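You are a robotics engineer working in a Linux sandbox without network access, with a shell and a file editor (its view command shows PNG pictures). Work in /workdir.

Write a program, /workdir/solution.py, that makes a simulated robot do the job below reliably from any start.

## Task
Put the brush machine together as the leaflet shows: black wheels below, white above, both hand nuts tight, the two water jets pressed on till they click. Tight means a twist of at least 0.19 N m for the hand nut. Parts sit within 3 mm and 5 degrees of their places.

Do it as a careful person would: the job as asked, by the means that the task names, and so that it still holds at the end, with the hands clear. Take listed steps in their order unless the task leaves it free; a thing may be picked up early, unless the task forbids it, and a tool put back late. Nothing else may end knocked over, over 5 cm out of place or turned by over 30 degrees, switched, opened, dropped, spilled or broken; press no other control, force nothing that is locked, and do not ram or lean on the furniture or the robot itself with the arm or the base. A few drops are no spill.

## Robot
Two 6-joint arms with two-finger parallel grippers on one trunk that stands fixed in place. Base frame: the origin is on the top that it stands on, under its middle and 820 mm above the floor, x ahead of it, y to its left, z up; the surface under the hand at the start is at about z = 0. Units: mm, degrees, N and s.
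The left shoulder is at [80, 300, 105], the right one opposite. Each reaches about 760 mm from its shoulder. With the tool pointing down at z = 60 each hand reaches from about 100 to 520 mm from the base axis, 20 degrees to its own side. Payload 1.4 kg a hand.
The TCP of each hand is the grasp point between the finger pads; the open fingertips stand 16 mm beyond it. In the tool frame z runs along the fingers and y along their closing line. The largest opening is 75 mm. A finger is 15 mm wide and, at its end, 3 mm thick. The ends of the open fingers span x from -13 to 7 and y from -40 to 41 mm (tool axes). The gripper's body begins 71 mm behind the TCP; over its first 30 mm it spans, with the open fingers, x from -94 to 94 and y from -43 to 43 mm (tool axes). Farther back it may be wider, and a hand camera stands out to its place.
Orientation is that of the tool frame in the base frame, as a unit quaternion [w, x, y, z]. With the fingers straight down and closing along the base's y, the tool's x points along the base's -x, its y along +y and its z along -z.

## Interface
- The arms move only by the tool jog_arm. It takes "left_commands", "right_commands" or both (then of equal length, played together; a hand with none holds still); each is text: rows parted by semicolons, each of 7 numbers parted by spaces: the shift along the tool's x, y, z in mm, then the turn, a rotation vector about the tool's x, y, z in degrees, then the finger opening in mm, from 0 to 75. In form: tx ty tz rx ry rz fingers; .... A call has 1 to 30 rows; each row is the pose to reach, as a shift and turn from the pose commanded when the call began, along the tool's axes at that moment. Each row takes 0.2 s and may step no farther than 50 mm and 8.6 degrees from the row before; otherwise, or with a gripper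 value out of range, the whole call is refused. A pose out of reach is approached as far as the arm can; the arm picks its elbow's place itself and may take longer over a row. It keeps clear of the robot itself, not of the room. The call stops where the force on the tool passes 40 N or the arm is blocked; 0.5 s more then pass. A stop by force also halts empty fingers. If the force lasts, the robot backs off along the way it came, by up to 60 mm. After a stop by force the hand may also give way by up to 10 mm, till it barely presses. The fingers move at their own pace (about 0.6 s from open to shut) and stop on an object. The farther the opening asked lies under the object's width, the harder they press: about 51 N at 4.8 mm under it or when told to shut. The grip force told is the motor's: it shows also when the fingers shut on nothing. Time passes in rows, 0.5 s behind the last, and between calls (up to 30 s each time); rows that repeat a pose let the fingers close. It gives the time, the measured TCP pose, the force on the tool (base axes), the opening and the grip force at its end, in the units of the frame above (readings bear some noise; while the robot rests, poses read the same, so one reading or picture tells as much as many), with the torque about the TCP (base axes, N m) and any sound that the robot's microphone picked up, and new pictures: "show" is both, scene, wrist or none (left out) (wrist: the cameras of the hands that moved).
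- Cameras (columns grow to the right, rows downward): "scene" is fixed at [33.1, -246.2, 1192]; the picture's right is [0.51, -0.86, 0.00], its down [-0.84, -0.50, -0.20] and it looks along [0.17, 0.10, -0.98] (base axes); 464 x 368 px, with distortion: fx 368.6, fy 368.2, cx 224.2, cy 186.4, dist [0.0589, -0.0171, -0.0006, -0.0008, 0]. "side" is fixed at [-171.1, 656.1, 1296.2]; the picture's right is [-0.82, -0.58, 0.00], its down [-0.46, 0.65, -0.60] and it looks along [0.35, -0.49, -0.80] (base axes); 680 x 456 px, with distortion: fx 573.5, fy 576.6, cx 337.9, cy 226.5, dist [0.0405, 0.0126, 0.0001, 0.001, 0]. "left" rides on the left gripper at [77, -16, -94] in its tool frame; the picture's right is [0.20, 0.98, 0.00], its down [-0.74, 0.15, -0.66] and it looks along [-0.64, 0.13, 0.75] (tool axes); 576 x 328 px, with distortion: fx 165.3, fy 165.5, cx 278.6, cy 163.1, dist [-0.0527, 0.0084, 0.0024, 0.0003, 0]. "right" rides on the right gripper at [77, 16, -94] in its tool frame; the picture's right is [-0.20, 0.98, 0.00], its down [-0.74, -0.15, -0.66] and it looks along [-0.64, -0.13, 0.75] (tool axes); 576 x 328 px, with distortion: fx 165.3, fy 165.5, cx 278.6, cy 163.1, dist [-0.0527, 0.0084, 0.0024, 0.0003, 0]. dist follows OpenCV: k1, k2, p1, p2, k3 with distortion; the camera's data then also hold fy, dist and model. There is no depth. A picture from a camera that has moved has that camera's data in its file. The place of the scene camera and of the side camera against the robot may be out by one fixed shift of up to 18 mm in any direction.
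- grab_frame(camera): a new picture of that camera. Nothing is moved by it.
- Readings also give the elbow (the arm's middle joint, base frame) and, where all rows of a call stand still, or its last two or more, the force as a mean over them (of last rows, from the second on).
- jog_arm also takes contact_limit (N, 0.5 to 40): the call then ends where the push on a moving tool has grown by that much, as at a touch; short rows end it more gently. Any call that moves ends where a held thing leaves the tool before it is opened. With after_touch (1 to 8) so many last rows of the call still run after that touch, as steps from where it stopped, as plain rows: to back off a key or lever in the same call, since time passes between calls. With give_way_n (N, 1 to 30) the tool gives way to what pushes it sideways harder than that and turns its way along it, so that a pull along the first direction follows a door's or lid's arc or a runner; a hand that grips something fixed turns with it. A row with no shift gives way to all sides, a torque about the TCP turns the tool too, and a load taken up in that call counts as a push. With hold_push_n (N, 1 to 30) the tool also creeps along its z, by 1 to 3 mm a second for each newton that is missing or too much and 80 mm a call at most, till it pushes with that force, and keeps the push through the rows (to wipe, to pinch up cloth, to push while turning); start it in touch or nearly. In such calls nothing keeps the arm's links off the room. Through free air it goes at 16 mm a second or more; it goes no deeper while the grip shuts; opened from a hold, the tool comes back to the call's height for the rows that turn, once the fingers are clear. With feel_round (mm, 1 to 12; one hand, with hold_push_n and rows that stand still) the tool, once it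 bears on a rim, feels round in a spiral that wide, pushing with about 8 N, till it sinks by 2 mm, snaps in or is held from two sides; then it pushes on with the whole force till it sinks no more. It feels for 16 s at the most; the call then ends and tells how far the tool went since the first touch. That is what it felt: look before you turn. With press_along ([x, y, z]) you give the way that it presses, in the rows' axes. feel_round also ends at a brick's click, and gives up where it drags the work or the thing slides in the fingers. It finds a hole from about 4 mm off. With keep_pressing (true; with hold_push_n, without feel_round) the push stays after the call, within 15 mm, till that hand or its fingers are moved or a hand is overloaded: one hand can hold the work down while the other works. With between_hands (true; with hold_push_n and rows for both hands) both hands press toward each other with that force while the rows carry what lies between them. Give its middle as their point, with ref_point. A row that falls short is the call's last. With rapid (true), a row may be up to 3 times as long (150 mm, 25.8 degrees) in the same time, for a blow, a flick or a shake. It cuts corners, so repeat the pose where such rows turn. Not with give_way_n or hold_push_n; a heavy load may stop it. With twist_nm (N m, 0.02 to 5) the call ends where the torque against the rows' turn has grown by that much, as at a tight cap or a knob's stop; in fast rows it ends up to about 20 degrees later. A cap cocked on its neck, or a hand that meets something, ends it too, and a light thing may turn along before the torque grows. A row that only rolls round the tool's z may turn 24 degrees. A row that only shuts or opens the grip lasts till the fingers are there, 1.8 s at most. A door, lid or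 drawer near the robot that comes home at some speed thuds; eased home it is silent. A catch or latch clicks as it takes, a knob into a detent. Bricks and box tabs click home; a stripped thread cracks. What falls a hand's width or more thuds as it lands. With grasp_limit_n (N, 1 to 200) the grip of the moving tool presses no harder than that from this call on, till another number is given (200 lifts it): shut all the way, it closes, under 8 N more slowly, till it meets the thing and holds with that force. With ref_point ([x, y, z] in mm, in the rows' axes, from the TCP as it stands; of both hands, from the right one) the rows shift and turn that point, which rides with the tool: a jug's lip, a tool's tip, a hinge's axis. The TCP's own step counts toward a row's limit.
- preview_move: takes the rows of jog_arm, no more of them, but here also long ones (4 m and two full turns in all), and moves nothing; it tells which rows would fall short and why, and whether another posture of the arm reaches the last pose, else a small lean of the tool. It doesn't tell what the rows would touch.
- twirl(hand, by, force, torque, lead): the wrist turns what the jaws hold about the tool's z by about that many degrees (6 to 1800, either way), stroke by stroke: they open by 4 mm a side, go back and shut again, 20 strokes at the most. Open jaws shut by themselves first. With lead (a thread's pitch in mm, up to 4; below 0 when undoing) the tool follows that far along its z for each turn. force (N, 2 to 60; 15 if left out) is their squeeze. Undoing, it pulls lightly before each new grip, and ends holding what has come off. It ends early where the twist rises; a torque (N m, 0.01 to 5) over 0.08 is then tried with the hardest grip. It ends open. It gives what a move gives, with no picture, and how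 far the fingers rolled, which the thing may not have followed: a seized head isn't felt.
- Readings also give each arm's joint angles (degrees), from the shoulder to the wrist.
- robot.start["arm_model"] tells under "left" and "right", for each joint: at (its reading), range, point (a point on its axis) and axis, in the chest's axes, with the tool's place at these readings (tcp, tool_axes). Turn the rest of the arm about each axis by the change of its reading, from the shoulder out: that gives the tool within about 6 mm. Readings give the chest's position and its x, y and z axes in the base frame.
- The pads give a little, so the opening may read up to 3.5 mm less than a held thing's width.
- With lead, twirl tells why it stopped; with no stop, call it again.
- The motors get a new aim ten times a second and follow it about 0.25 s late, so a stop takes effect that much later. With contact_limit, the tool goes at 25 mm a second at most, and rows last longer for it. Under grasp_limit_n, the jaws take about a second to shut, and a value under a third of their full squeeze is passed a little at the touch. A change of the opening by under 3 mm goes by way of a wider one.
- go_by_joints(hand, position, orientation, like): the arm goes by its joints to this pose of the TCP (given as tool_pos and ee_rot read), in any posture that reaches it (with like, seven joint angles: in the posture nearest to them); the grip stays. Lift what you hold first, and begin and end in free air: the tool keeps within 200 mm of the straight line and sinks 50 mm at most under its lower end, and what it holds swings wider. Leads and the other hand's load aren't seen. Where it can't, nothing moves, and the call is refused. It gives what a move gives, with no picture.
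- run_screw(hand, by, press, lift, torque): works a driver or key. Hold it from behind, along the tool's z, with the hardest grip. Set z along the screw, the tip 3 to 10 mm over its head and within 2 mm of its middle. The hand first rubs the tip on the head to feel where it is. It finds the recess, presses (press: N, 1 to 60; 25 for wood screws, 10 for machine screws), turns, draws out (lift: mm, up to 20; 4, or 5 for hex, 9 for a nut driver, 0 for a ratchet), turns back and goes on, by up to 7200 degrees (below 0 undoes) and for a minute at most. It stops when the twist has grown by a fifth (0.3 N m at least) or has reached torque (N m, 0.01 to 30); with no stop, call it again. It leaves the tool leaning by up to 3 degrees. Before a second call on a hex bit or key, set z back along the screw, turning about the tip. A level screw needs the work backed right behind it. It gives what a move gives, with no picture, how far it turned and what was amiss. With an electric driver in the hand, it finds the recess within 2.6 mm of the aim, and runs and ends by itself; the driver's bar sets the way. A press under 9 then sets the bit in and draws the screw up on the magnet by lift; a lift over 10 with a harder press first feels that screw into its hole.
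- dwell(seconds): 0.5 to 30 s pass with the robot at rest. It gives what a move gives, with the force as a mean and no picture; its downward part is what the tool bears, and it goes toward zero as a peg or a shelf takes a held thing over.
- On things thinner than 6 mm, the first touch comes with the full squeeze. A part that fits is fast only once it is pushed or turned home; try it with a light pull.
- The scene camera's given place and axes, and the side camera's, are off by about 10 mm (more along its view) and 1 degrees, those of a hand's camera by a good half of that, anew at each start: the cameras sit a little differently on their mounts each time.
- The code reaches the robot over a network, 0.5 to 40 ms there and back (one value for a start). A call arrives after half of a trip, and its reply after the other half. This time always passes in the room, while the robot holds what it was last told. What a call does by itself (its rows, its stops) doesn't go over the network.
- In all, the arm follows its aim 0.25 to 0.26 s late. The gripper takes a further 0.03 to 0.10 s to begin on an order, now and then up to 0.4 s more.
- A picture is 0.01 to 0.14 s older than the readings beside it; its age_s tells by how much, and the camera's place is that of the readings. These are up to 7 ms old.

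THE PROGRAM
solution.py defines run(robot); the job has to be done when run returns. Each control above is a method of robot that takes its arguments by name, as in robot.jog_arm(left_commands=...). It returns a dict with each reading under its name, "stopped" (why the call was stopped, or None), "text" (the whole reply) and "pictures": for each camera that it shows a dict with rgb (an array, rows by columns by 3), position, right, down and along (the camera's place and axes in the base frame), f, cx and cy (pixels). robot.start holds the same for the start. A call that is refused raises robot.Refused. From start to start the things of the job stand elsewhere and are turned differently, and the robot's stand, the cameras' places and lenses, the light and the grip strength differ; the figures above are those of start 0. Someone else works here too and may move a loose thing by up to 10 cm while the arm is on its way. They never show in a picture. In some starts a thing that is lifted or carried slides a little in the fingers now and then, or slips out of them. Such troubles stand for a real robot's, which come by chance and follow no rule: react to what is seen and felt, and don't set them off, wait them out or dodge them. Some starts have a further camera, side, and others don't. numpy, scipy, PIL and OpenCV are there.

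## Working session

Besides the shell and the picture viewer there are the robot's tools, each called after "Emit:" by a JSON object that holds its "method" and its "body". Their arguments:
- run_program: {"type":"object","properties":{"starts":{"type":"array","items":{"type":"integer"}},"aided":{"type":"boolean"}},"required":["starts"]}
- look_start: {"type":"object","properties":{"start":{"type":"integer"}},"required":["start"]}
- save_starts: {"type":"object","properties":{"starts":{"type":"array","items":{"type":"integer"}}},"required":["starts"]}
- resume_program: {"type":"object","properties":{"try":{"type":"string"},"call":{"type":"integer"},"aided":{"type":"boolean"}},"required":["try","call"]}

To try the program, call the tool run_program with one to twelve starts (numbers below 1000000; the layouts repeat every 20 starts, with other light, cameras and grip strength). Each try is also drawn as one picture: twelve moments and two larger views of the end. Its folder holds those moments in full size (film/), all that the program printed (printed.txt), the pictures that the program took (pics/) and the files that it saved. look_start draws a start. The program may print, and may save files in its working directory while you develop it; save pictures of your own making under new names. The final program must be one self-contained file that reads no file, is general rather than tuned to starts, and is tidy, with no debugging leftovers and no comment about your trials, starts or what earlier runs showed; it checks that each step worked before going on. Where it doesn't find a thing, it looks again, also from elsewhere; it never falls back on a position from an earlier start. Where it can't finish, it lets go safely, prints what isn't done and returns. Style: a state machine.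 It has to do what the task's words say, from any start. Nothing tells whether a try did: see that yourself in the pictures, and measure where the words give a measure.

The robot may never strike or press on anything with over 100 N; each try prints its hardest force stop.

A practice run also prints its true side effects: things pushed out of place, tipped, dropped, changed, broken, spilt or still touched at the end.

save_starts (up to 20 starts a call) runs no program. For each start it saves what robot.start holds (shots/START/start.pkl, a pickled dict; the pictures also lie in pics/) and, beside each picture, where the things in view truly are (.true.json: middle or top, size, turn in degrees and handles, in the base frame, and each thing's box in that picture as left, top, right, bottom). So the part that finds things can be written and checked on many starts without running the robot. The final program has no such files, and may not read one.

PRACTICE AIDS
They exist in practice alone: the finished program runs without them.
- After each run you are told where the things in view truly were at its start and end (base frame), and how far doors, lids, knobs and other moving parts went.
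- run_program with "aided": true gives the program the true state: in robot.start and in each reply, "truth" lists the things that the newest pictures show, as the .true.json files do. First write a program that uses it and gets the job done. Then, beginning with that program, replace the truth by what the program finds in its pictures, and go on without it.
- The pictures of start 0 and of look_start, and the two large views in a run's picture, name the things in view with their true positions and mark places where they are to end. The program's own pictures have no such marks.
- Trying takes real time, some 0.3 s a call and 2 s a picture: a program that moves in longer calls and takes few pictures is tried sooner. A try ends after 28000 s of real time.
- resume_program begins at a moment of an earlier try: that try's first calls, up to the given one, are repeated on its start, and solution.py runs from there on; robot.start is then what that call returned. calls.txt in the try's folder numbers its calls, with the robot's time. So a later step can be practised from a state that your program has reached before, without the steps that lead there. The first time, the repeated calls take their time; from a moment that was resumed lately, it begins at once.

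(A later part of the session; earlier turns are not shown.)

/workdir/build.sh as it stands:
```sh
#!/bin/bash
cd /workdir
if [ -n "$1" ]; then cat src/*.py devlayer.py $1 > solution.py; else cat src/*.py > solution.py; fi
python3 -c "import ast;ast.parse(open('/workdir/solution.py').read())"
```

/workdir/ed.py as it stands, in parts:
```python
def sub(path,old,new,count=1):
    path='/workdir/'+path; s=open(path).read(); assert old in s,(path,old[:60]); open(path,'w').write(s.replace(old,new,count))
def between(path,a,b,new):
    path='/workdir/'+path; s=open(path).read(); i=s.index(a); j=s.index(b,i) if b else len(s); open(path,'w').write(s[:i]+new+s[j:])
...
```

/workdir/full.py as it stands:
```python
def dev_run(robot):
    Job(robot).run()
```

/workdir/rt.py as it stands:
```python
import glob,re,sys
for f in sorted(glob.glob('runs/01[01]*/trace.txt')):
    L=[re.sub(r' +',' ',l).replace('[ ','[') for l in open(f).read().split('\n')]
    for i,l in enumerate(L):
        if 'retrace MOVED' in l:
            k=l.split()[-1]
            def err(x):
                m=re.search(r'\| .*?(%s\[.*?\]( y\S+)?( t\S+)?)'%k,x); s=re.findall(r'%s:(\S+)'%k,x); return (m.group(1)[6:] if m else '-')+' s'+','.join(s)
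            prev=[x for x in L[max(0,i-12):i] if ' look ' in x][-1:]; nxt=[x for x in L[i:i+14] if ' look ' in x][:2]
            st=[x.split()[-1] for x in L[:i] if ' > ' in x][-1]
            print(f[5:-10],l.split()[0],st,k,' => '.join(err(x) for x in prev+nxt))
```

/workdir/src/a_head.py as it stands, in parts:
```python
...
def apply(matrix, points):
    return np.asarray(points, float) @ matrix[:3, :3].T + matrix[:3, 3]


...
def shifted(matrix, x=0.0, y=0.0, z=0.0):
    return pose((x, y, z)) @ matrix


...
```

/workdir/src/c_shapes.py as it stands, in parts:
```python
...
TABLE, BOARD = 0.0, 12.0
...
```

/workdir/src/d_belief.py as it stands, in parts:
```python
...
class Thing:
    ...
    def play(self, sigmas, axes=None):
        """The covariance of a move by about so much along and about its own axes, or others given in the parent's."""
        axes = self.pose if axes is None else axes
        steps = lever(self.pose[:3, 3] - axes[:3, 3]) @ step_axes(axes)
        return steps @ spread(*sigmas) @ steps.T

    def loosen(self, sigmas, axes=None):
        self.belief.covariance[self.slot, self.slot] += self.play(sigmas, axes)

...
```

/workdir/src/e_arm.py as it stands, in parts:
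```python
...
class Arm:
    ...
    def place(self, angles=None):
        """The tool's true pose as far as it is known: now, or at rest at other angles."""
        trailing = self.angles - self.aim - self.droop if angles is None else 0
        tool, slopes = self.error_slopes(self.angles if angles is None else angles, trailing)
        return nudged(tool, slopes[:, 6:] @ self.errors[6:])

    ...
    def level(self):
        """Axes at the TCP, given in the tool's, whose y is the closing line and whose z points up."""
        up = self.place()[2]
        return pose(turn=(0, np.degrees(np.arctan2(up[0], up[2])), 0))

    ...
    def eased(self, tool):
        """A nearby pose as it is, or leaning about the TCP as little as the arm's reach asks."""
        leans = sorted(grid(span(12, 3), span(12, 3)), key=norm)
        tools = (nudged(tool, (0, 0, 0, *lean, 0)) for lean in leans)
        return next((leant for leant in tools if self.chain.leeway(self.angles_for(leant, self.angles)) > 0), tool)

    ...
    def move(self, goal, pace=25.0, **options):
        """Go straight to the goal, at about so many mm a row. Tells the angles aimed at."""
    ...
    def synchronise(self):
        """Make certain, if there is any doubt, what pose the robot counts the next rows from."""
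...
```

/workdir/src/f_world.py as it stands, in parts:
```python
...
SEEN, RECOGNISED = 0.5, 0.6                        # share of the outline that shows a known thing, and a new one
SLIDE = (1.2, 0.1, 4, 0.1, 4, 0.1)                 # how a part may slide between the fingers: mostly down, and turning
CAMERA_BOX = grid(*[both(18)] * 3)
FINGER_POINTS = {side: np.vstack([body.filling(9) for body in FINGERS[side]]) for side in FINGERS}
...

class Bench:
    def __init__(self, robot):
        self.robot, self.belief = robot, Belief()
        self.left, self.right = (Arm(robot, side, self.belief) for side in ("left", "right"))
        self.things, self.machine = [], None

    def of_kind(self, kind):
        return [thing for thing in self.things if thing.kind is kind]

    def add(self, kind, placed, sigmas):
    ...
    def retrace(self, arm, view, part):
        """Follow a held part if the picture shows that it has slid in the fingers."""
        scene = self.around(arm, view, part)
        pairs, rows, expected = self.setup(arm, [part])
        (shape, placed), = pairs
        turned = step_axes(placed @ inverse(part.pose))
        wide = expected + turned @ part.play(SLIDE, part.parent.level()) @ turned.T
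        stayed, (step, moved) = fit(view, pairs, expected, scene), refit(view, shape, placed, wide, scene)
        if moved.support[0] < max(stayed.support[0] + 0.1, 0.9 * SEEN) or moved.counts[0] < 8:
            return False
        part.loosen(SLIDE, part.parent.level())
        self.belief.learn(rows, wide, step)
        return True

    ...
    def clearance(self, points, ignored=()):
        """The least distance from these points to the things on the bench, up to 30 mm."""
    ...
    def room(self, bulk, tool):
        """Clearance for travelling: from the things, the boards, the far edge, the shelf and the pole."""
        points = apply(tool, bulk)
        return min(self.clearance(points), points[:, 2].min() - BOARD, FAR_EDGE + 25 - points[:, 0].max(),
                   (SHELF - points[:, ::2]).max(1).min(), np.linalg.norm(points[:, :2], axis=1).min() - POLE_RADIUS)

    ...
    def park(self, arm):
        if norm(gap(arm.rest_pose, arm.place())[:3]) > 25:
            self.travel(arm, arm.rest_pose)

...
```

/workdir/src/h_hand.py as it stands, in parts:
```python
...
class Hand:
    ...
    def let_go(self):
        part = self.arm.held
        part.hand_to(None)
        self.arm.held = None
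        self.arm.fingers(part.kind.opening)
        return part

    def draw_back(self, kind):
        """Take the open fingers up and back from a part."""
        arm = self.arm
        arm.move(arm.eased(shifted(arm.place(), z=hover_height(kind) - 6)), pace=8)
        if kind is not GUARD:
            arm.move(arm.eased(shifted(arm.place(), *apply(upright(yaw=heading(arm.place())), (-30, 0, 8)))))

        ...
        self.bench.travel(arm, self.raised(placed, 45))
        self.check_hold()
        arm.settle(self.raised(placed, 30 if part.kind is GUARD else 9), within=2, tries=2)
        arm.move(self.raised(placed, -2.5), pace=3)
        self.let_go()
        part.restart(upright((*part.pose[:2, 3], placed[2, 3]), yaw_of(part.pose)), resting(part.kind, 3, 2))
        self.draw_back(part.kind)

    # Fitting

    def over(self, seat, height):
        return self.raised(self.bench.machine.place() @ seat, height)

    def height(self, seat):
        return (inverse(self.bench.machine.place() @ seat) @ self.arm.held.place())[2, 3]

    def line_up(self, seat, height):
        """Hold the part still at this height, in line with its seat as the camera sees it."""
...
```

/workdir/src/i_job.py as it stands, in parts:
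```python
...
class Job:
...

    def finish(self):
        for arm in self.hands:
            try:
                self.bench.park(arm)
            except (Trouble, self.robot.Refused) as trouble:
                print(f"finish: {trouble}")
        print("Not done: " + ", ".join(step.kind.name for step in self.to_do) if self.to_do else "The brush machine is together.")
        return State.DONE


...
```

```bash
cd /workdir && cat src/b_vision.py
```

```text
# ---------------------------------------------------------------------------
# Seeing: shapes made of convex bodies, fitted to the edges in a picture
# ---------------------------------------------------------------------------

# What falls off across a body's outline, as weights on red, green and blue.
CONTRAST = {
    "teal": (-1.0, 0.5, 0.5),
    "red": (0.9, -0.9, 0.0),
    "yellow": (0.5, 0.3, -0.8),
    "orange": (0.5, -0.25, -0.75),
    "brass": (0.7, 0.0, -0.7),
    "blue": (-0.8, 0.0, 0.8),
    "dark": (-0.33, -0.34, -0.33),
    "light": (0.33, 0.34, 0.33),
    "any": (0.0, 0.0, 0.0),
}


class Body:
    """The hull of some points, grown by a rounding radius. With no contrast it shows no outline."""

    def __init__(self, points, contrast=None, weight=1.0, rounding=0.0, solid=True):
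        self.points = np.array(points, float)
        self.contrast, self.weight, self.rounding, self.solid = contrast, weight, rounding, solid
        self.centre = self.points.mean(0)
        self.radius = np.linalg.norm(self.points - self.centre, axis=1).max() + rounding

    @cached_property
    def planes(self):
        return np.unique(ConvexHull(self.points).equations.round(5), axis=0)

    def distance(self, points):
        """How far each point lies outside the body, at the least."""
        return (points @ self.planes[:, :3].T + self.planes[:, 3]).max(1) - self.rounding

    def filling(self, spacing):
        """The body's corners and a lattice of points inside it."""
        bounds = zip(self.points.min(0) - self.rounding, self.points.max(0) + self.rounding)
        lattice = grid(*(np.linspace(low, high, int((high - low) / spacing) + 2) for low, high in bounds))
        return np.vstack([self.points, lattice[self.distance(lattice) < 0.5]])

    def hides(self, eye, points, margin):
        """Which points lie behind the body, or within the margin of its shadow."""
        hidden = np.zeros(len(points), bool)
        if not self.solid:
            return hidden
        rays, offset = points - eye, self.centre - eye
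        along = np.clip(rays @ offset / (rays ** 2).sum(1), 0, 1)
        near = np.linalg.norm(rays * along[:, None] - offset, axis=1) < self.radius + margin
        if not near.any():
            return hidden
        rate = rays[near] @ self.planes[:, :3].T + 1e-9
        depth = self.planes[:, :3] @ eye + self.planes[:, 3] - self.rounding
        for grow in (-0.4 - self.rounding / 2, margin):
            cross = (grow - depth) / rate
            enter = np.where(rate < 0, cross, 0).max(1)
            leave = np.where(rate > 0, cross, np.inf).min(1)
            hidden[near] |= (enter < leave) & ((enter if grow < 0 else leave) < 1)
        return hidden


class View:
    """A picture and its lens. Points are given in the camera's own axes."""

    def __init__(self, picture):
        self.rgb = np.asarray(picture["rgb"], np.float32)
        self.size = np.array(self.rgb.shape[1::-1])
        self.focal = np.array([picture["f"], picture.get("fy", picture["f"])], float)
        self.centre = np.array([picture["cx"], picture["cy"]], float)
        self.dist = np.array(picture.get("dist", np.zeros(5)), float)
        self.widest = 2 * ((self.size / 2 / self.focal) ** 2).sum()
        self.stated = from_axes(picture["position"], [picture[axis] for axis in ("right", "down", "along")])
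        self.slopes = {}

    def pixels(self, points):
        flat = np.clip(points[..., :2] / np.maximum(points[..., 2:], 1e-3), -4, 4)
        x, y = flat[..., 0], flat[..., 1]
        k1, k2, p1, p2, k3 = self.dist
        square = x * x + y * y
        capped = np.minimum(square, self.widest)
        scale = 1 + capped * (k1 + capped * (k2 + capped * k3))
        bent = np.stack([x * scale + 2 * p1 * x * y + p2 * (square + 2 * x * x),
                         y * scale + 2 * p2 * x * y + p1 * (square + 2 * y * y)], -1)
        return bent * self.focal + self.centre

    def holds(self, pixels, border=3):
        return ((pixels >= border) & (pixels <= self.size - 1 - border)).all(-1)

    @staticmethod
    def read(image, pixels, how=cv2.INTER_LINEAR):
        where = pixels.astype(np.float32)
        return cv2.remap(image, where[..., 0], where[..., 1], how, borderMode=cv2.BORDER_REPLICATE)

    @cached_property
    def hues(self):
        """Each pixel's red over green, green over blue, and brightness, against the picture's white."""
        smooth = cv2.GaussianBlur(self.rgb, (0, 0), 1)
        grey = smooth.mean(2)
        colour = (smooth + 1) / smooth[grey >= np.percentile(grey, 88)].mean(0)
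        return np.dstack([-np.diff(colour, axis=2) / colour.sum(2, keepdims=True), colour.mean(2)])

    def tint(self, colour):
        """How like the colour (its hues and their tolerances) each pixel is, from 0 to 1."""
        hues, tolerances = colour
        return np.exp(-0.5 * (((self.hues - hues) / tolerances) ** 4).sum(2)).astype(np.float32)

    def uncovered(self, scene):
        """A mask of the pixels that none of the scene's (shape, pose) pairs covers."""
        mask = np.ones(self.rgb.shape[:2], np.uint8)
        for shape, placed in scene:
            for body in shape:
                corners = self.pixels(apply(placed, body.points)).astype(np.int32)
                cv2.fillConvexPoly(mask, cv2.convexHull(corners), 0)
        return cv2.erode(mask, np.ones((5, 5), np.uint8))

    def edge_strength(self, pixels, normals, contrast, blur):
        """How sharply the given contrast falls off along the normals, against the local brightness."""
        if blur not in self.slopes:
            smooth = cv2.GaussianBlur(self.rgb, (0, 0), blur)
            light = cv2.GaussianBlur(self.rgb.mean(2), (0, 0), 6)[..., None] + 50
            gain = np.float32(np.hypot(blur, 1.0) * 2.5 / 8) / light
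            self.slopes[blur] = [cv2.Sobel(smooth, -1, *axis) * gain for axis in ((1, 0), (0, 1))]
        how = cv2.INTER_CUBIC if blur <= 1 else cv2.INTER_LINEAR
        right, down = (self.read(slope, pixels, how) for slope in self.slopes[blur])
        across = right * normals[..., :1] + down * normals[..., 1:]
        along = down * normals[..., :1] - right * normals[..., 1:]
        signed = -(across * contrast).sum(-1) - 0.5 * np.abs((along * contrast).sum(-1))
        unsigned = (np.linalg.norm(across, axis=-1) - 0.5 * np.linalg.norm(along, axis=-1)) / 2
        return np.maximum(np.where(contrast.any(-1), signed, unsigned), 0)


Outline = namedtuple("Outline", "points outward contrast weight body")


def joined(outlines):
    return Outline(*(np.concatenate(column) for column in zip(*outlines)))


def body_outline(view, body, placed, spacing):
    """Evenly spaced points on the body's silhouette, and the way out from each, in its own axes."""
    seen = apply(placed, body.points)
    front = np.flatnonzero(seen[:, 2] > 15)
    if len(front) < 3:
        return np.zeros((0, 3)), np.zeros((0, 3))
    flat = seen[front, :2] / seen[front, 2:]
    rim = cv2.convexHull(flat.astype(np.float32), returnPoints=False)[:, 0]
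    start, end = front[rim], front[np.roll(rim, -1)]
    lengths = np.linalg.norm(view.pixels(seen[end]) - view.pixels(seen[start]), axis=1) + 1e-6
    count = max(int(lengths.sum() / spacing), 10)
    place = np.interp((np.arange(count) + 0.5) * lengths.sum() / count,
                      np.r_[0, np.cumsum(lengths)], np.arange(len(rim) + 1))
    start, end, part = start[place.astype(int)], end[place.astype(int)], place % 1
    part = part * seen[start, 2] / (part * seen[start, 2] + (1 - part) * seen[end, 2])
    side = body.points[end] - body.points[start]
    points = body.points[start] + part[:, None] * side
    outward = np.cross(side, points - inverse(placed)[:3, 3])
    outward /= np.linalg.norm(outward, axis=1, keepdims=True) + 1e-9
    outward *= np.sign(((points - body.centre) * outward).sum(1, keepdims=True))
    return points + body.rounding * outward, outward


def hidden_by(scene, points, margin=1.5):
    """Which points (camera axes) are hidden by any of the scene's (shape, pose) pairs."""
    hidden = np.zeros(len(points), bool)
    for shape, placed in scene:
        back = inverse(placed)
        local = apply(back, points)
        for body in shape:
            hidden |= body.hides(back[:3, 3], local, margin)
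    return hidden


def outline(view, shape, placed, scene=(), spacing=3.0, whole=False):
    """The visible edges of a shape; with whole, also those that fall outside the picture."""
    eye, found = inverse(placed)[:3, 3], []
    for number, body in enumerate(shape):
        if body.contrast:
            points, outward = body_outline(view, body, placed, spacing)
            free = np.ones(len(points), bool)
            for other in shape:
                if other is not body and other.contrast == body.contrast != "any" and body.solid:
                    free &= ~other.hides(eye, eye + 3 * (points + outward - eye), 0)
            ones = np.ones(free.sum())
            found.append((points[free], outward[free], np.outer(ones, CONTRAST[body.contrast]),
                          ones * body.weight, np.full(len(ones), number)))
    edges = joined(found)
    seen = apply(placed, edges.points)
    keep = (seen[:, 2] > 15) & (whole | view.holds(view.pixels(seen)))
    if keep.any():
        keep[keep] = ~hidden_by([(shape, placed), *scene], seen[keep])
    return Outline(*(column[keep] for column in edges))


def outlines(view, pairs, scene, spacing=3.0):
    """The outline of each (shape, pose) pair, as far as the others and the scene leave it in sight."""
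    return [outline(view, *pair, [*pairs[:n], *pairs[n + 1:], *scene], spacing) for n, pair in enumerate(pairs)]


def edge_pixels(view, edges, placed):
    """Pixels and outward normals of the edges, for one pose or a stack of poses."""
    axes, origin = np.swapaxes(placed[..., :3, :3], -1, -2), placed[..., None, :3, 3]
    seen = edges.points @ axes + origin
    pixels = view.pixels(seen)
    along = view.pixels(seen + 0.1 * np.cross(edges.outward @ axes, seen / np.maximum(seen[..., 2:], 1))) - pixels
    normals = np.stack([-along[..., 1], along[..., 0]], -1)
    return pixels, normals / (np.linalg.norm(normals, axis=-1, keepdims=True) + 1e-9)


def edge_slopes(view, edges, placed, normals):
    """How many pixels each edge point moves along its normal for a small step of its shape."""
    seen = apply(placed, edges.points)
    moved = view.pixels(seen + 0.01 * np.eye(3)[:, None]) - view.pixels(seen)
    slope = (moved * normals).sum(-1).T / 0.01
    return np.hstack([slope, np.radians(np.cross(seen - placed[:3, 3], slope))])


def likeness(strength):
    return strength / (strength + 0.08)


def agreement(edges, weight, hits):
    """The share of hits among the edges that fix the shape along its x, or along its y, whichever is less."""
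    overall = ((hits * weight).sum(-1) / (weight.sum(-1) + 1e-9))[..., None]
    facing = edges.outward[:, :2] ** 2
    return (((hits * weight) @ facing + 2 * overall) / (weight @ facing + 2)).min(-1)


def score_poses(view, edges, poses, blur, mask=None):
    """For each pose, how well the edges lie on the picture's own, from 0 to 1."""
    scores = []
    for chunk in np.array_split(poses, 1 + len(poses) // 200):
        pixels, normals = edge_pixels(view, edges, chunk)
        weight = edges.weight * view.holds(pixels)
        if mask is not None:
            weight = weight * view.read(mask, pixels, cv2.INTER_NEAREST)
        match = likeness(view.edge_strength(pixels, normals, edges.contrast, blur))
        total = agreement(edges, weight, match) * weight.sum(1) + (match * weight).sum(1)
        scores.append(total / (2 * weight.sum(1) + 0.3 * edges.weight.sum()))
    return np.concatenate(scores)


def best_step(view, edges, placed, covariance):
    """The step within the covariance that lays the edges best, searched along the ways that show most."""
    slopes = edge_slopes(view, edges, placed, edge_pixels(view, edges, placed)[1])
    root = np.linalg.cholesky(covariance)
    _, shows, ways = np.linalg.svd(slopes @ root / np.sqrt(len(slopes)), full_matrices=False)
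    pitch = max(1.5, np.prod(np.maximum(6 * shows[:3], 1.5)) ** (1 / 3) / 17)
    amounts = grid(*(span(3 * pixels, pitch) / pixels for pixels in shows[:3]))
    steps = amounts @ ways[:3] @ root.T
    scores = score_poses(view, edges, np.array([nudged(placed, step) for step in steps]), 2.5 if pitch > 2 else 1.5)
    return steps[(scores * (1 - 0.02 * (amounts ** 2).sum(1))).argmax()]


def match_edges(view, edges, placed, reach):
    """For each edge point: its normal, the way to the best edge near it, and that edge's likeness."""
    pixels, normals = edge_pixels(view, edges, placed)
    steps = np.arange(-np.ceil(4 * reach) - 2, np.ceil(4 * reach) + 3) / 2
    strength = view.edge_strength(pixels[:, None] + steps[:, None] * normals[:, None], normals[:, None],
                                  edges.contrast[:, None], 0.6 if reach < 2.5 else 1.0)
    before, middle, after = strength[:, :-2], strength[:, 1:-1], strength[:, 2:]
    peaks = likeness(middle) * ((middle >= before) & (middle > after))
    best = np.arange(len(pixels)), (peaks * np.exp(-0.5 * (steps[1:-1] / reach) ** 2)).argmax(1)
    bend = np.minimum(before[best] - 2 * middle[best] + after[best], -1e-9)
    way = steps[1:-1][best[1]] + 0.25 * np.clip((before[best] - after[best]) / bend, -1, 1)
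    return normals, way, peaks[best]


Fit = namedtuple("Fit", "steps covariance support counts")


def fit(view, pairs, covariance, scene=(), reaches=(4, 3, 2, 1.5, 1, 1)):
    """Find a step for each (shape, pose) pair, within their joint covariance, that suits the picture.

    Each outline may also seem a fraction of a pixel too fat or thin. Its support tells which share
    of it has an edge under it in the end, its count how much of it is in sight.
    """
    number, size = len(pairs), len(covariance)
    prior = block_diag(np.linalg.inv(covariance), np.eye(number) / 0.3 ** 2)
    values, information = np.zeros(size + number), prior
    support, counts = np.zeros(number), np.zeros(number)
    for turn, reach in enumerate(reaches):
        moved = [(shape, nudged(placed, values[6 * n:6 * n + 6])) for n, (shape, placed) in enumerate(pairs)]
        if turn % 2 == 0:
            in_sight = outlines(view, moved, scene)
        rows = []
        for n, edges in enumerate(in_sight):
            counts[n] = edges.weight.sum()
            if counts[n]:
                normals, way, match = match_edges(view, edges, moved[n][1], reach)
                slope = np.zeros((len(way), len(values)))
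                slope[:, 6 * n:6 * n + 6] = edge_slopes(view, edges, moved[n][1], normals)
                slope[:, size + n] = 1
                miss = way - values[size + n]
                support[n] = agreement(edges, edges.weight, np.minimum(match / 0.4, 1) * (np.abs(miss) < 1.2))
                rows.append((slope, miss, edges.weight * match))
        if not rows:
            break
        slope, miss, weight = (np.concatenate(column) for column in zip(*rows))
        step = np.zeros(len(values))
        for _ in range(5):
            trust = weight / (1 + ((miss - slope @ step) / (0.7 * reach)) ** 2) ** 2 / (1.5 * reach)
            information = prior + slope.T @ (slope * trust[:, None])
            step = np.linalg.solve(information, slope.T @ (trust * miss) - prior @ values)
        values = values + step
    return Fit(values[:size], np.linalg.inv(information)[:size, :size], support, counts)


def refit(view, shape, placed, covariance, scene):
    """Search for one shape within the whole covariance, then fit it. Gives the sum of both steps, and the fit."""
    edges = outline(view, shape, placed, scene, 4)
    step = best_step(view, edges, placed, covariance) if len(edges.points) >= 10 else np.zeros(6)
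    result = fit(view, [(shape, nudged(placed, step))], covariance, scene)
    return step + result.steps, result


def candidates(view, camera, kind, spots, mask):
    """Upright poses on the given spots at which the picture shows the kind's colour and outline, best first."""
    back, tint = inverse(camera), view.tint(kind.colour)
    yaw_step = np.clip(600 / kind.reach, 4, 20)
    yaws = span(kind.symmetry / 2, yaw_step) if kind.symmetry else [0]
    tinted = []
    for yaw in yaws:
        probes = apply(upright(yaw=yaw), np.vstack([kind.probes, kind.surroundings]))
        pixels = view.pixels(apply(back, spots[:, None] + probes))
        shown = view.holds(pixels) * view.read(mask, pixels, cv2.INTER_NEAREST)
        inside, outside = np.split(view.read(tint, pixels) * shown, [len(kind.probes)], 1)
        inside = inside.sum(1) / np.maximum(shown[:, :len(kind.probes)].sum(1), 0.7 * len(kind.probes))
        tinted.append(np.c_[spots, np.full(len(spots), yaw), inside, inside - 0.5 * outside.mean(1)][inside > 0.4])
    tinted = np.vstack(tinted)
    tinted = tinted[np.argsort(-tinted[:, 5])[:3000]]
    tiles, tile_of = np.unique(np.c_[tinted[:, :2] // 70, tinted[:, 3] // 25], axis=0, return_inverse=True)
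    scores = np.zeros(len(tinted))
    for tile in range(len(tiles)):
        members = np.flatnonzero(tile_of.ravel() == tile)
        poses = np.array([back @ upright(row[:3], row[3]) for row in tinted[members]])
        edges = outline(view, kind.shape, poses[0], spacing=2 + kind.reach / 25, whole=True)
        if len(edges.points):
            scores[members] = score_poses(view, edges, poses, 1.5, mask) * np.sqrt(tinted[members, 4])
    while len(scores) and scores.max() > 0.12:
        best = tinted[scores.argmax()]
        yield upright(best[:3], best[3])
        scores[np.linalg.norm(tinted[:, :2] - best[:2], axis=1) < 15] = 0
```

```bash
cd /workdir && timeout 60 python3 rt.py | cut -c1-230; cat snap.py; cat fake.py; ls runs | tail -30
```

```text
010_start21 87 bring splpan [1.1 0.5 -2.1] y0.5 s0.65 => [2.2 1.8 -0.1] y0.4 t2.9/2 s0.59 => [2.7 1.7 -0.6] y0.3 t0.3/1 s0.64
010_start21 105 lower splpan [2.8 1.3 -0.1] y0.0 t1.8/1 s0.79 => - s0.76
010_start21 900 bring splgua - s => - s1.00 => - s1.00
010_start22 242 set_down blawhe [15.6 3.8 -0.3] s0.83 => [20.5 1.4 -1.8] t4.0/0 s0.57 => [15.3 -0.9 1.3] s0.51,0.13
010_start22 263 bring blawhe [16.5 -1.7 1. ] s0.26 => [22.1 2.3 0.3] t0.3/1 s0.82,0.69 => [21.2 2.4 0.4] t0.5/1 s0.73,0.71
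010_start23 567 bring hannut [6.5 -0.7 0.2] y0.1 s0.01,0.90 => [2.8 2.2 -0.6] y0.1 t0.2/1 s0.89 => [2.7 2.1 -0. ] y0.1 t0.2/1 s0.88
010_start24 362 bring sparin [0.5 -1.7 0.3] s0.95,0.93 => [-2.4 -5.3 -0.3] t3.9/1 s0.91 => [-2.3 -5.6 -1. ] t2.3/5 s0.94
010_start24 541 lower cladis [-2.5 -4.8 -0.7] t0.1/1 s0.54 => [-1.8 -3.4 1. ] t5.7/1 s0.71 => - s0.81
010_start24 582 bring hannut [-6.2 -4.4 0. ] y-0.0 s0.88,0.99 => [-3.9 -4.9 -0.4] y-0.8 t7.0/4 s0.96 => [-3.5 -5.4 -1. ] y-0.9 t0.1/3 s0.97
010_start25 329 bring sparin [1.3 6.4 0.1] s0.95,0.82 => [9.6 5.2 -0.4] t3.8/2 s0.79 => [9.8 5.8 -0.3] t0.5/5 s0.91
010_start28 329 bring sparin [1.3 -7.9 0.1] s0.85 => [1.7 -7.2 -1.6] t7.8/0 s0.94 => [1.3 -7.9 -1.3] t1.0/9 s0.91
010_start29 282 bring sparin [5.2 0.3 0.9] s0.94,0.99 => [-2.9 -2.7 0.3] t1.8/1 s0.94 => [-3.1 -2.6 0.2] t0.7/1 s0.96
010_start29 510 bring hannut [-10.5 -2.3 -0.4] y-0.5 s0.94,1.00 => [-2.2 -1.9 0.2] y-1.5 t1.0/2 s0.98 => [-2.8 -2.9 -0.1] y-1.5 t0.1/1 s0.98
010_start30 331 bring sparin [3.2 -2.8 -0.2] t0.0/1 s0.84 => [3.9 -3.4 -0. ] t0.6/1 s0.80 => [4.2 -3.6 0.2] t0.3/1 s0.91
010_start30 380 bring sparin [2.9 -3.2 0.6] s1.00,0.87 => [2.9 -3.4 -0.4] t2.9/0 s1.00,0.93 => [3. -3.6 0.1] t0.4/3 s1.00,0.91
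010_start34 85 pick splpan - s0.64 => [2.9 -5.1 -1.8] y0.5 s0.54 => - s
010_start34 427 bring sparin [3.8 -1.8 0.3] s0.87 => [2.1 -3.7 -0.7] t9.2/0 s0.87,1.00 => [2.6 -3.9 -1.2] t0.4/10 s0.90,1.00
010_start34 448 lower sparin [3. -4. -1.1] t0.4/10 s0.82,1.00 => [3.5 -4.2 -1. ] t0.6/9 s0.79,1.00 => [3.8 -3.9 -1. ] t0.7/9 s0.74,0.99
010_start34 539 pick cladis - s0.78,0.77 => [0.5 -4.9 -0.6] t1.4/0 s0.71,0.74 => [2.6 -4.2 -0.7] t0.8/2 s0.73
010_start41 301 pick blawhe - s1.00,0.42 => [1.5 0.4 0.8] s1.00,0.56 => [4.7 1.5 0.8] s0.76,0.77
010_start41 483 bring cladis [6.7 0.9 -0.7] s0.86,0.87 => [5.6 2. -0.2] s0.87 => [6. 2.4 -0.5] t0.1/1 s0.77
011_start40 509 pick whiwhe - s0.56 => [-5.1 -1.8 0.7] t1.5/0 s0.63 => [-4. -2.2 1.5] t0.1/1 s0.92,0.71
011_start43 212 lower watjet [-4. -2. -0.1] s0.65,0.91 => [-2.9 -1.9 -11.3] t0.7/1 s0.76,0.94 => [-3.5 -2.3 0.9] s0.78,0.92
011_start43 218 bring watjet [-2.9 -1.9 -11.3] t0.7/1 s0.76,0.94 => [-3.5 -2.3 0.9] s0.78,0.92 => [-3.2 -2. 0. ] t0.1/1 s0.72,0.92
011_start44 316 bring sparin [-1.1 -3.1 0. ] s0.75 => [-1.7 -2.7 -2.2] t9.6/0 s0.90 => [-1.3 -2.9 -2.4] t0.8/9 s0.91
011_start44 387 lower sparin [-0. -5.2 -1.1] t1.0/8 s0.75 => [0.2 -5.6 -0.5] t2.8/9 s0.98 => [0.4 -5.5 -1.4] t0.8/7 s0.98
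011_start44 497 bring whiwhe [-3.4 -2.3 -0. ] s0.62 => [-3.5 -2.2 -0. ] s0.81,0.72 => [-3. -2.4 0.4] s0.82,0.70
011_start44 883 bring splgua - s => - s0.98 => - s0.97
011_start44 919 lower splgua - s => - s0.95 => - s
011_start48 140 lower splpan [-2.1 -2.3 -1.4] y-0.2 s0.76 => [-2. -2.3 -1.3] y-0.2 s0.76
011_start50 322 lower blawhe [-2. -0.5 0.1] t1.2/0 s0.74,0.80 => - s0.68,0.74
011_start50 337 pick sparin - s0.97,0.67 => [-0.2 4.1 0.6] t1.9/0 s0.97,0.93 => [-1.4 -2. 0.5] t0.4/1 s0.81
011_start61 270 set_down blawhe [-1.6 2.4 -0.3] s0.79 => [-2.1 -3.5 -1.5] t4.4/0 s0.59 => [-5.7 -2.8 0. ] s0.72,0.69
011_start61 327 bring sparin [-3.1 -2.7 1. ] t1.1/1 s0.58 => [-2.7 -2.6 0.6] s0.85 => [-2.5 -3.2 0.3] s0.85
011_start61 413 bring whiwhe [-3.5 -2.3 0.1] s0.69 => [-4.4 -2.8 0.8] t1.0/0 s0.82 => [-4.4 -3. 0.1] t0.4/1 s0.80
"""snap.py run:n ... -> tmp/snap_run_n.pkl (arms' errors, angles, things); restore(name) rebuilds a Job under the current source."""
import sys, pickle, numpy as np
def take(run,n):
    from replay import replay, log
    G=replay(run,n,keep=[]); J=G['J']; b=J.bench
    who=lambda p: None if p is None else getattr(p,'side','machine')
    d=dict(start=log(run)['start'],to_do=len(J.to_do),
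           arms={a.side:dict(errors=a.errors,angles=a.angles,aim=a.aim,width=a.width,camera=a.camera.pose,droop=a.droop) for a in (b.left,b.right)},
           things=[(t.kind.name,t.pose,who(t.parent),t in J.mounted.values()) for t in b.things])
    pickle.dump(d,open('/workdir/tmp/snap_%s_%d.pkl'%(run,n),'wb'))
def source():
    import glob
    G={}; exec(compile(''.join(open(f).read() for f in sorted(glob.glob('/workdir/src/*.py'))),'src','exec'),G); return G
def restore(G,name):
    d=pickle.load(open('/workdir/tmp/snap_%s.pkl'%name,'rb'))
    class R:
        start=d['start']
        class Refused(Exception): pass
    J=G['Job'](R); b=J.bench; J.to_do=J.to_do[len(J.to_do)-d['to_do']:]; J.located=True
    for a in (b.left,b.right):
        s=d['arms'][a.side]; a.errors,a.angles,a.aim,a.width,a.camera.pose,a.droop=(s[k] for k in('errors','angles','aim','width','camera','droop')); a.in_step=True
    K={k.name:k for k in (G['MACHINE'],*G['PARTS'])}
    for name,p,parent,m in d['things']:
        t=b.add(K[name],p,[.3]*6)
        if name=='machine base': b.machine=t
        if parent: t.parent=getattr(b,parent)
        if parent in('left','right'): t.parent.held=t
        if m: J.mounted[len(J.mounted)]=t
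    return J
if __name__=='__main__':
    for a in sys.argv[1:]:
        run,n=a.split(':'); take(run,int(n)); print(a,flush=True)
"""A crude stand-in for the robot: perfect joints, pictures from nowhere. Only for catching slips in the code."""
import sys, pickle, numpy as np
from tools import load, truth
src=open('/workdir/solution.py').read(); G={}; exec(compile(src,'/workdir/solution.py','exec'),G); globals().update(G)
class Fake:
    class Refused(Exception): pass
    def __init__(s,n):
        s.start=load(n); s.last={k:v for k,v in s.start.items() if k not in('pictures','arm_model')}; s.ch={h:Chain(s.start,h) for h in('left','right')}
        s.q={h:s.ch[h].rest.copy() for h in s.ch}; s.cmd={h:s.ch[h].forward(s.q[h]) for h in s.ch}
        s.M={h:inverse(s.cmd[h])@View(s.start['pictures'][h]).stated for h in s.ch}; s.job=None
    def put(s,h,T):
        q=s.ch[h].solve(T,s.q[h]); assert q is not None
        if s.ch[h].leeway(q)<-1.5: print('LIMIT',q)
        a=getattr(JOB[0].bench,h) if JOB else None
        if a and a.held: q=q-np.degrees(s.ch[h].jacobian(q).T@np.array([0,0,a.held.kind.weight*np.degrees(.001),0,0,0])/STIFFNESS)
        q=np.clip(s.q[h],q-FRICTION*1.05,q+FRICTION*.95); T=s.ch[h].forward(q)
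        s.q[h]=q; x,y,z,w=Rotation.from_matrix(T[:3,:3]).as_quat()
        s.last.update({h+'_tool_pos':T[:3,3].tolist(),h+'_ee_rot':[w,x,y,z],h+'_joint angles':np.insert(q,2,0).tolist()}); s.last['clock']+=.2
    def jog_arm(s,**k):
        for h in s.ch:
            if h+'_commands' in k:
                rows=np.array([r.split() for r in k[h+'_commands'].split(';')],float); assert len(rows)<=30
                d=np.diff(np.vstack([np.zeros(7),rows]),axis=0); assert np.linalg.norm(d[:,:3],axis=1).max()<50 and np.linalg.norm(d[:,3:6],axis=1).max()<8.6,d
                hit='twist_nm' in k and JOB[0].plan.part.pose[2,3]<111.3
                if hit: rows=rows[:5]
                for r in rows: T=s.cmd[h]@pose(r[:3],r[3:6]); s.put(h,T)
                s.cmd[h]=T; s.last[h+'_grip_width']=max(r[6],s.width)
        s.last['clock']+=.5; s.last['heard']='snap' if JOB[0].to_do and JOB[0].step.kind is JET else ''; s.last['right_wrist_torque']=[0,0,2.5]; s.last['stopped']='torque' if hit else None; return dict(s.last)
    width=0
    def go_by_joints(s,hand,position,orientation,like):
        w,x,y,z=orientation; s.cmd[hand]=pose(position,Rotation.from_quat([x,y,z,w]).as_rotvec(degrees=True)); s.put(hand,s.cmd[hand]); return dict(s.last)
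    def grab_frame(s,camera):
        p=dict(s.start['pictures'][camera])
        if camera in s.ch: T=s.ch[camera].forward(s.q[camera])@s.M[camera]; p.update(position=T[:3,3],right=T[:3,0],down=T[:3,1],along=T[:3,2])
        return dict(pictures={camera:p},stopped=None,text='')
n=int(sys.argv[1]); R=Fake(n); R.start['truth']=truth(n)
JOB=[]; ji=Job.__init__
def ini(j,*a): ji(j,*a); JOB.append(j)
Job.__init__=ini
def look(b,arm,lead=None,view=None):
    return view or b.picture(arm),{t:1 for t in b.things}
def find_machine(b,arm,view):
    x=[x for x in truth(n) if NAMES[x['name']] is MACHINE][0]
    b.machine=b.add(MACHINE,upright((*x['centre'][:2],82),wrap(x['yaw']+90,180)),[1]*6)
    if len(sys.argv)>2:
        for a in (b.left,b.right): a.errors[3]=float(sys.argv[2])
    return True
Bench.find_machine=find_machine
def find(b,arm,view,kind,*a,**k):
    T=[x for x in truth(n) if NAMES[x['name']] is kind]; i=len(b.of_kind(kind))
    if i<len(T): x=T[i]; return b.add(kind,upright((*x['centre'][:2],12),x['yaw']+(0 if kind is NUT else 90)),resting(kind,2))
Bench.look=look; Bench.find=find; Bench.calibrate_camera=lambda b,a:None
pk=Hand.grip
def pick(j,part,*a): R.width=part.kind.width-1; return pk(j,part,*a)
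Hand.grip=pick
import os; os.chdir('/workdir/tmp'); run(R)
008_start9
009_start1
009_start10
009_start2
009_start4
009_start5
009_start9
010_start20
010_start21
010_start22
010_start23
010_start24
010_start25
010_start27
010_start28
010_start29
010_start30
010_start34
010_start41
011_start40
011_start42
011_start43
011_start44
011_start45
011_start48
011_start49
011_start50
011_start54
011_start61
011_start62
```

```bash
cd /workdir && cat slides.py; export OMP_NUM_THREADS=1; cat replay.py; cat t.sh
```

```text
import sys,numpy as np,glob
from replay import log
from scipy.spatial.transform import Rotation as R
np.set_printoptions(precision=1,suppress=True,linewidth=200)
# for each grip: the held part's true centre in (read) tool axes over time
for run in sys.argv[1:]:
    L=log(run)['log']; held={}; last={}
    for n,(nm,k,e) in enumerate(L,1):
        for h in ('left','right'):
            if h+'_tool_pos' in e: last[h]=e
            if h not in last: continue
            r=last[h]; w,x,y,z=r[h+'_ee_rot']; Rm=R.from_quat([x,y,z,w]).as_matrix(); p=np.array(r[h+'_tool_pos'])
            if r[h+'_finger_force']<20:
                if h in held:
                    name,rows=held.pop(h)
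                    if len(rows)>1: print(run[2:],h[0],name[:12],' | '.join('%d %s t%s'%(a,np.round(b).astype(int),c) for a,b,c in rows[:4]))
                continue
            if nm=='grab_frame' and e.get('truth'):
                t=min(e['truth'],key=lambda t:np.linalg.norm(np.array(t['centre'])-p)-(70 if 'guard' in t['name'] and r[h+'_grip_width']<10 else 0)) if h not in held else min([t for t in e['truth'] if t['name']==held[h][0]] or [None],key=lambda t:t and np.linalg.norm(np.array(t['centre'])-p))
                if t: held.setdefault(h,(t['name'],[]))[1].append((n,Rm.T@(np.array(t['centre'])-p),t['tilt']))
"""replay(run, upto=None, src=None): re-run a try's program on its logged replies. Gives the namespace and the looks."""
import sys, pickle, glob, os, io, contextlib, numpy as np, cv2
from tools import sheet, save
class Done(BaseException): pass
class Replay:
    class Refused(Exception): pass
    def __init__(s,L,upto): s.start=L['start']; s.L=L['log']; s.n=0; s.upto=upto or len(s.L)
    def __getattr__(s,name):
        def call(**kw):
            if s.n>=min(s.upto,len(s.L)): raise Done
            nm,k,e=s.L[s.n]; s.n+=1
            if nm!=name: print('DIVERGED at',s.n,nm,name,file=sys.stderr); raise Done
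            if 'refused' in e: raise s.Refused(e['refused'])
            e=dict(e)
            if e.get('pictures'): e['pictures']={c:{**p,'rgb':cv2.imdecode(np.frombuffer(p['rgb'],np.uint8),1)} for c,p in e['pictures'].items()}
            return e
        return call
def folder(run): return sorted(glob.glob(f'/workdir/runs/{run}'))[0]
def log(run): return pickle.load(open(folder(run)+'/log.pkl','rb'))
def replay(run,upto=None,src=None,quiet=True,patch=None,keep=None):
    path=src or folder(run)+'/solution.py'; G={}
    exec(compile(open(path).read(),path,'exec'),G)
    R=Replay(log(run),upto); looks={}; G['looks']=looks
    old=G['Bench'].look
    def look(b,arm,*a,**k):
        r=old(b,arm,*a,**k); view=r[0]
        if keep is None or R.n in keep: looks[R.n]=dict(view=view,names=[t.kind.name for t in b.in_sight(arm,view)],pairs=[(t.kind.shape,t.seen_from(arm.camera)[0]) for t in b.in_sight(arm,view)],hand=(getattr(b,'hands_in_view',None) or b.hand_in_view)(arm),camera=arm.camera.place(),tool=arm.place())
        return r
    G['Bench'].look=look
    init=G['Job'].__init__
    def ini(j,*a): G['J']=j; init(j,*a)
    G['Job'].__init__=ini
    if patch: patch(G)
    G['Rec'].dump=lambda s:None
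    cwd=os.getcwd(); os.chdir('/workdir/tmp')
    try:
        with contextlib.redirect_stdout(io.StringIO() if quiet else sys.stdout): G['run'](R)
    except Done: pass
    os.chdir(cwd)
    return G
def overlay(G,view,pairs,scene=(),scale=2,crop=None,gamma=.7,marks=True):
    im=(255*(view.rgb/255)**gamma).astype(np.uint8); im=cv2.resize(im,None,fx=scale,fy=scale,interpolation=cv2.INTER_CUBIC)
    for e,(s,T) in zip(G['outlines'](view,pairs,scene),pairs) if marks else ():
        if not len(e.points): continue
        px=G['edge_pixels'](view,e,T)[0]; nr,way,m=G['match_edges'](view,e,T,1)
        for p,w,mm in zip(px,way,m):
            cv2.circle(im,tuple(np.round(((p+.5)*scale-.5)*4).astype(int)),4,(0,255,0) if abs(w)<1.2 and mm>.25 else (255,0,255),-1,cv2.LINE_AA,2)
    if crop: im=im[int(crop[1]*scale):int(crop[3]*scale),int(crop[0]*scale):int(crop[2]*scale)]
    return im
def show(G,ns,name='v.png',cols=2,**k):
    sheet(name,[(n,overlay(G,G['looks'][n]['view'],G['looks'][n]['pairs'],G['looks'][n]['hand'],**k)) for n in ns],cols)
def raw(run,ns,name='v.png',cols=2,scale=2,crop=None,gamma=.7):
    L=log(run)['log']; it=[]
    for n in ns:
        p=list(L[n-1][2]['pictures'].values())[0]; im=cv2.imdecode(np.frombuffer(p['rgb'],np.uint8),1)
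        it.append((n,(255*(im/255)**gamma).astype(np.uint8)))
    sheet(name,it,cols,scale,crop)
if __name__=='__main__':
    ns=[int(x) for x in sys.argv[2].split(',')]; opt=eval('dict(%s)'%(sys.argv[3] if len(sys.argv)>3 else ''))
    if opt.pop('raw',0): raw(sys.argv[1],ns,**opt)
    else: show(replay(sys.argv[1],max(ns)+1,keep=ns),ns,**opt)
#!/bin/bash
# t.sh run from to [exclude]
awk -v a=${2:-0} -v b=${3:-99999} '($1+0>=a && $1+0<=b)' runs/$1/trace.txt | grep -vE "${4:-^$}" | sed -E 's/ +/ /g; s/\[ /[/g; s/\. / /g; s/\.\]/]/g; s/ \]/]/g; s/(look [lr]) .*(.{0}) \| /\1 \2| /' | cut -c1-${W:-170}
```

```bash
cd /workdir && W=200 ./t.sh 011_start62 0 70 '!! None' | head -60; grep -h TROUBLE runs/011*/trace.txt | cut -d' ' -f3- | sort | uniq -c | sort -rn
```

```text
0 0 > prepare
5 8 fingers 75.0 F[-3.9 0.3 -4] w75.1
7 9 fingers 45 F[-6 2.6 -5.2] w45.4
9 11 fingers 20 F[-4 0.5 -4.9] w20.0
11 12 fingers 75.0 F[-2.7 -0.1 -2.1] w74.7
12 12 calibrate_camera [-1.2 -4.6 -1.7 -0.4 -0.1 0.1]
18 22 fingers 75.0 F[-5.6 -0.8 -6] w74.9
20 24 fingers 45 F[-5.2 -1.9 -6] w44.9
22 25 fingers 20 F[-5 -1.2 -5] w20.1
24 26 fingers 75.0 F[-4.4 -1 -5.5] w74.9
25 26 calibrate_camera [-14.9 5.7 8.6 -0 -0.2 -0.2]
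26 29 > locate
28 33 look r | 
31 47 look l | 
34 56 look r | 
37 64 look l | 
37 64 TROUBLE locate: the machine base is not in sight
37 64 > locate
42 75 look r | 
42 75 look r | macbas[-1.1 -20 -0.5] y-3.3
44 82 look r | macbas[-0.7 -11.9 -0.5] y-1.6
46 85 look r | macbas[-0.6 -10 -0.5] y-1.7
48 87 look r | macbas[-0.2 -8.6 -0.5] y-1.1
50 92 look r | macbas[-0 -5.2 -0.5] y-0.6
53 99 look l | macbas[-1.2 -4.3 -0.5] y-0.4
55 102 look l | macbas[-1 -4.7 -0.5] y-0.6
55 102 > survey
57 106 look l | macbas[-0.8 -5.1 -0.5] y-0.5
57 106 find splash pan [445.4 335.1 12] [-3.6 -0.9 -0.5] y-0.4
57 106 find sole brush -
57 106 find water jet [251.7 207.5 12] [-2.3 0.5 0]
57 106 find water jet [250.5 262.3 12] [-2.5 0.3 0]
57 106 find black wheel [335.4 278.4 12] [-1.6 -0.6 -0.1]
57 106 find black wheel [332.7 398.6 12] [-1.3 -0.4 -0.1]
57 106 find spacer ring [249.9 327.1 12] [-2.1 0.1 0]
57 106 find spacer ring [248.4 397 12] [-1.6 0 0]
57 106 find white wheel -
57 106 find clamp disc -
57 106 find hand nut -
57 106 find splash guard -
57 106 look l | macbas[-1 -5.5 -0.5] y-0.6
59 112 look l | 
59 112 find sole brush -
59 112 find white wheel -
59 112 find clamp disc -
59 112 find hand nut -
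59 112 find splash guard -
59 112 look l | 
62 118 look r | macbas[-1.2 -5.4 -0.4] y-0.6
62 118 find sole brush [420.5 -367.7 12] [-3.5 -6.7 0] y-0.3
62 118 find white wheel -
62 118 find clamp disc [325.8 -382.7 12] [-5.2 -6.7 -0.5]
62 118 find clamp disc [325.1 -462.7 12] [-5.9 -6.7 -0.5]
62 118 find hand nut [262 -482.2 12] [-5 -6.2 0] y-1.4
62 118 find hand nut [262.3 -565.5 12] [-4.7 -9.5 0] y-1.8
62 118 find splash guard -
62 118 look r | macbas[-1.3 -5.6 -0.4] y-0.6
64 123 look r | macbas[-2.2 -5.3 -0.4] y-0.5
64 123 find white wheel [423.2 -560.9 12] [-5.8 -6.9 -0.1]
64 123 find white wheel [424.7 -456.2 12] [-4.3 -7.2 -0.1]
     36 TROUBLE pick: the fingers do not get down to the splash guard
      8 TROUBLE choose: the sole brush cannot be taken from where it seems to be
      5 TROUBLE set_down: no free way for the left arm
      5 TROUBLE pick: the splash guard is not between the fingers
      5 TROUBLE The brush machine is together.
      4 TROUBLE Not done: splash guard
      3 TROUBLE bring: no free way for the left arm
      2 TROUBLE press: the water jet does not click on
      2 TROUBLE pick: the water jet is not where it was
      2 TROUBLE pick: the splash pan is not where it was
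      2 TROUBLE pick: the splash guard is not where it was
      1 TROUBLE pick: the sole brush is not where it was
      1 TROUBLE pick: the black wheel is not where it was
      1 TROUBLE lower: the water jet has missed its guide
      1 TROUBLE lower: the splash guard has missed its guide
      1 TROUBLE lower: the spacer ring does not go down
      1 TROUBLE locate: the machine base is not in sight
      1 TROUBLE choose: the splash guard cannot be taken from where it seems to be
      1 TROUBLE bring: the right arm was stopped: stopped in row 10 (right hand): the held thing left the tool; the commanded pose is now the measured one
      1 TROUBLE bring: the left arm was stopped: left hand out of reach, approached as far as the arm can
      1 TROUBLE Not done: spacer ring, spacer ring, white wheel, white wheel, clamp disc, clamp disc, hand nut, hand nut, splash guard
      1 TROUBLE Not done: sole brush, water jet, water jet, black wheel, black wheel, spacer ring, spacer ring, white wheel, white wheel, clamp disc, clamp disc, hand nut, hand nut, splash guard
```

```bash
cd /workdir && cat ed.py && cat > tmp/p1.py <<'EOF'
import sys; sys.path.insert(0,'/workdir')
from ed import *
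sub(W,'''SLIDE = (1.2, 0.1, 4, 0.1, 4, 0.1)                 # how a part may slide between the fingers: mostly down, and turning
''','')
sub(W,'''class Bench:
''','''def sliding(kind):
    """The sigmas of a part's slide between the fingers, in level axes: mostly down and, for a long part, tipping."""
    return 1.2, 0.1, 3, 0.1, 4 if kind.symmetry == 180 else 1, 0.1


class Bench:
''')
sub(W,'part.play(SLIDE, part.parent.level())','part.play(sliding(part.kind), part.parent.level())')
sub(W,'part.loosen(SLIDE, part.parent.level())','part.loosen(sliding(part.kind), part.parent.level())')
sub(H,'''    # Fitting
''','''    def unload(self):
        """Lower the held part onto whatever is under it, and let go."""
        arm = self.arm
        bulk = self.bench.bulk(arm)
        arm.synchronise()
        tool = next(tool for tool in (shifted(arm.place(), z=-depth) for depth in itertools.count(0, 3))
                    if self.bench.room(bulk, tool) < 1)
        with contextlib.suppress(Trouble):
            arm.move(arm.eased(tool), pace=8)
        self.draw_back(self.let_go().kind)

    # Fitting
''')
between(J,'    def finish(self):','        print("Not done','''    def finish(self):
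        for arm, hand in self.hands.items():
            try:
                if arm.held:
                    hand.unload()
                self.bench.park(arm)
            except (Trouble, self.robot.Refused) as trouble:
                print(f"finish: {trouble}")
''')
EOF
python3 tmp/p1.py; sed -n '/def finish/,$p' src/i_job.py
```

```text
def sub(path,old,new,count=1):
    path='/workdir/'+path; s=open(path).read(); assert old in s,(path,old[:60]); open(path,'w').write(s.replace(old,new,count))
def between(path,a,b,new):
    path='/workdir/'+path; s=open(path).read(); i=s.index(a); j=s.index(b,i) if b else len(s); open(path,'w').write(s[:i]+new+s[j:])
V,C,B,A,W,P,H,J='src/b_vision.py','src/c_shapes.py','src/d_belief.py','src/e_arm.py','src/f_world.py','src/g_plan.py','src/h_hand.py','src/i_job.py'
    def finish(self):
        for arm, hand in self.hands.items():
            try:
                if arm.held:
                    hand.unload()
                self.bench.park(arm)
            except (Trouble, self.robot.Refused) as trouble:
                print(f"finish: {trouble}")
        print("Not done: " + ", ".join(step.kind.name for step in self.to_do) if self.to_do else "The brush machine is together.")
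        return State.DONE


def run(robot):
    Job(robot).run()
```

```bash
cd /workdir && cat > tmp/p2.py <<'EOF'
import sys; sys.path.insert(0,'/workdir')
from ed import *
between(H,'        bulk = self.bench.bulk(arm)\n        arm.synchronise()\n        tool = next(','        self.draw_back(self.let_go().kind)','''        arm.synchronise()
        points, depth = apply(arm.place(), self.bench.bulk(arm)), 0
        while min(self.bench.clearance(points - (0, 0, depth)), points[:, 2].min() - depth - BOARD) > 1:
            depth += 3
        with contextlib.suppress(Trouble):
            arm.move(arm.eased(shifted(arm.place(), z=-depth)), pace=8)
''')
EOF
python3 tmp/p2.py; ./build.sh full.py; export OMP_NUM_THREADS=1; (timeout 560 python3 fake.py 2 -7.5 > tmp/f2.txt 2>&1; grep -E 'plan|cpu' tmp/trace.txt | cut -c1-150 >> tmp/f2.txt) & (sleep 100; timeout 460 python3 fake.py 5 5 > tmp/f5.txt 2>&1) ; wait; cat tmp/f2.txt tmp/f5.txt
```

```text
845 1429 The brush machine is together.
37 62   plan splpan left direct False at [449. 336.  12.] head 1 pitch 14 q [-5. 27. 93. 54. 89. -4.]
55 97   plan splpan right direct True at [225.  56.  -0.] head 90 pitch 38 q [ 59.  11. 123.  20.  71. -25.]
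89 163   plan solbru right direct True at [ 424. -361.   12.] head 0 pitch 25 q [-10.  12. 112.  38.  86.  -9.]
112 202   plan watjet right direct True at [254. 207.  12.] head 76 pitch 34 q [68. 41. 72. 40. 85. -6.]
133 236   plan watjet left direct True at [253. 262.  12.] head -74 pitch 34 q [ -6. -18. 142.  58.  57. -78.]
156 277   plan blawhe left direct True at [334. 399.  12.] head 1 pitch 44 q [-27. -20. 146.  21.  72. -20.]
187 331   plan blawhe left direct False at [337. 279.  12.] head 1 pitch 14 q [  4.   2. 119.  53.  91.   5.]
204 361   plan blawhe right direct True at [304.3  56.2  -0. ] head 55 pitch 38 q [ 55.  14. 113.  21.  89.   1.]
235 417   plan sparin left direct True at [250. 397.  12.] head -29 pitch 44 q [-51. -18. 146.  50.  48. -76.]
262 464   plan sparin left direct False at [252. 327.  12.] head -44 pitch 14 q [ -7. -14. 139.  55.  79. -50.]
279 496   plan sparin right direct True at [224.3  56.1   0. ] head 65 pitch 32 q [ 65.  12. 119.  24.  89.   0.]
307 549   plan whiwhe right direct True at [ 429. -449.   12.] head -15 pitch 38 q [-23.   7. 120.  23.  85.  -7.]
333 591   plan whiwhe right direct True at [ 429. -554.   12.] head -30 pitch 38 q [-35.  17. 107.  25.  87.  -4.]
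359 636   plan cladis right direct True at [ 331. -456.   12.] head -15 pitch 32 q [-33.  -4. 134.  27.  81. -15.]
382 675   plan cladis right direct True at [ 331. -376.   12.] head 0 pitch 32 q [-19. -11. 140.  28.  80. -16.]
405 714   plan hannut right direct True at [ 267. -556.   12.] head -30 pitch 40 q [-57.  -6. 138.  18.  74. -22.]
569 1000   plan hannut right direct True at [ 267. -476.   12.] head -30 pitch 36 q [-43. -18. 146.  25.  83. -11.]
805 1349   plan splgua right direct True at [ 519. -466.   12.] head 90 pitch 36 q [ -14.   47.   51.   80.  125. -107.]
845 1429 cpu 75
730 1351 The brush machine is together.
```

```bash
cd /workdir && cp -r src old/src_012 && ./build.sh full.py
```

```text
(no output)
```

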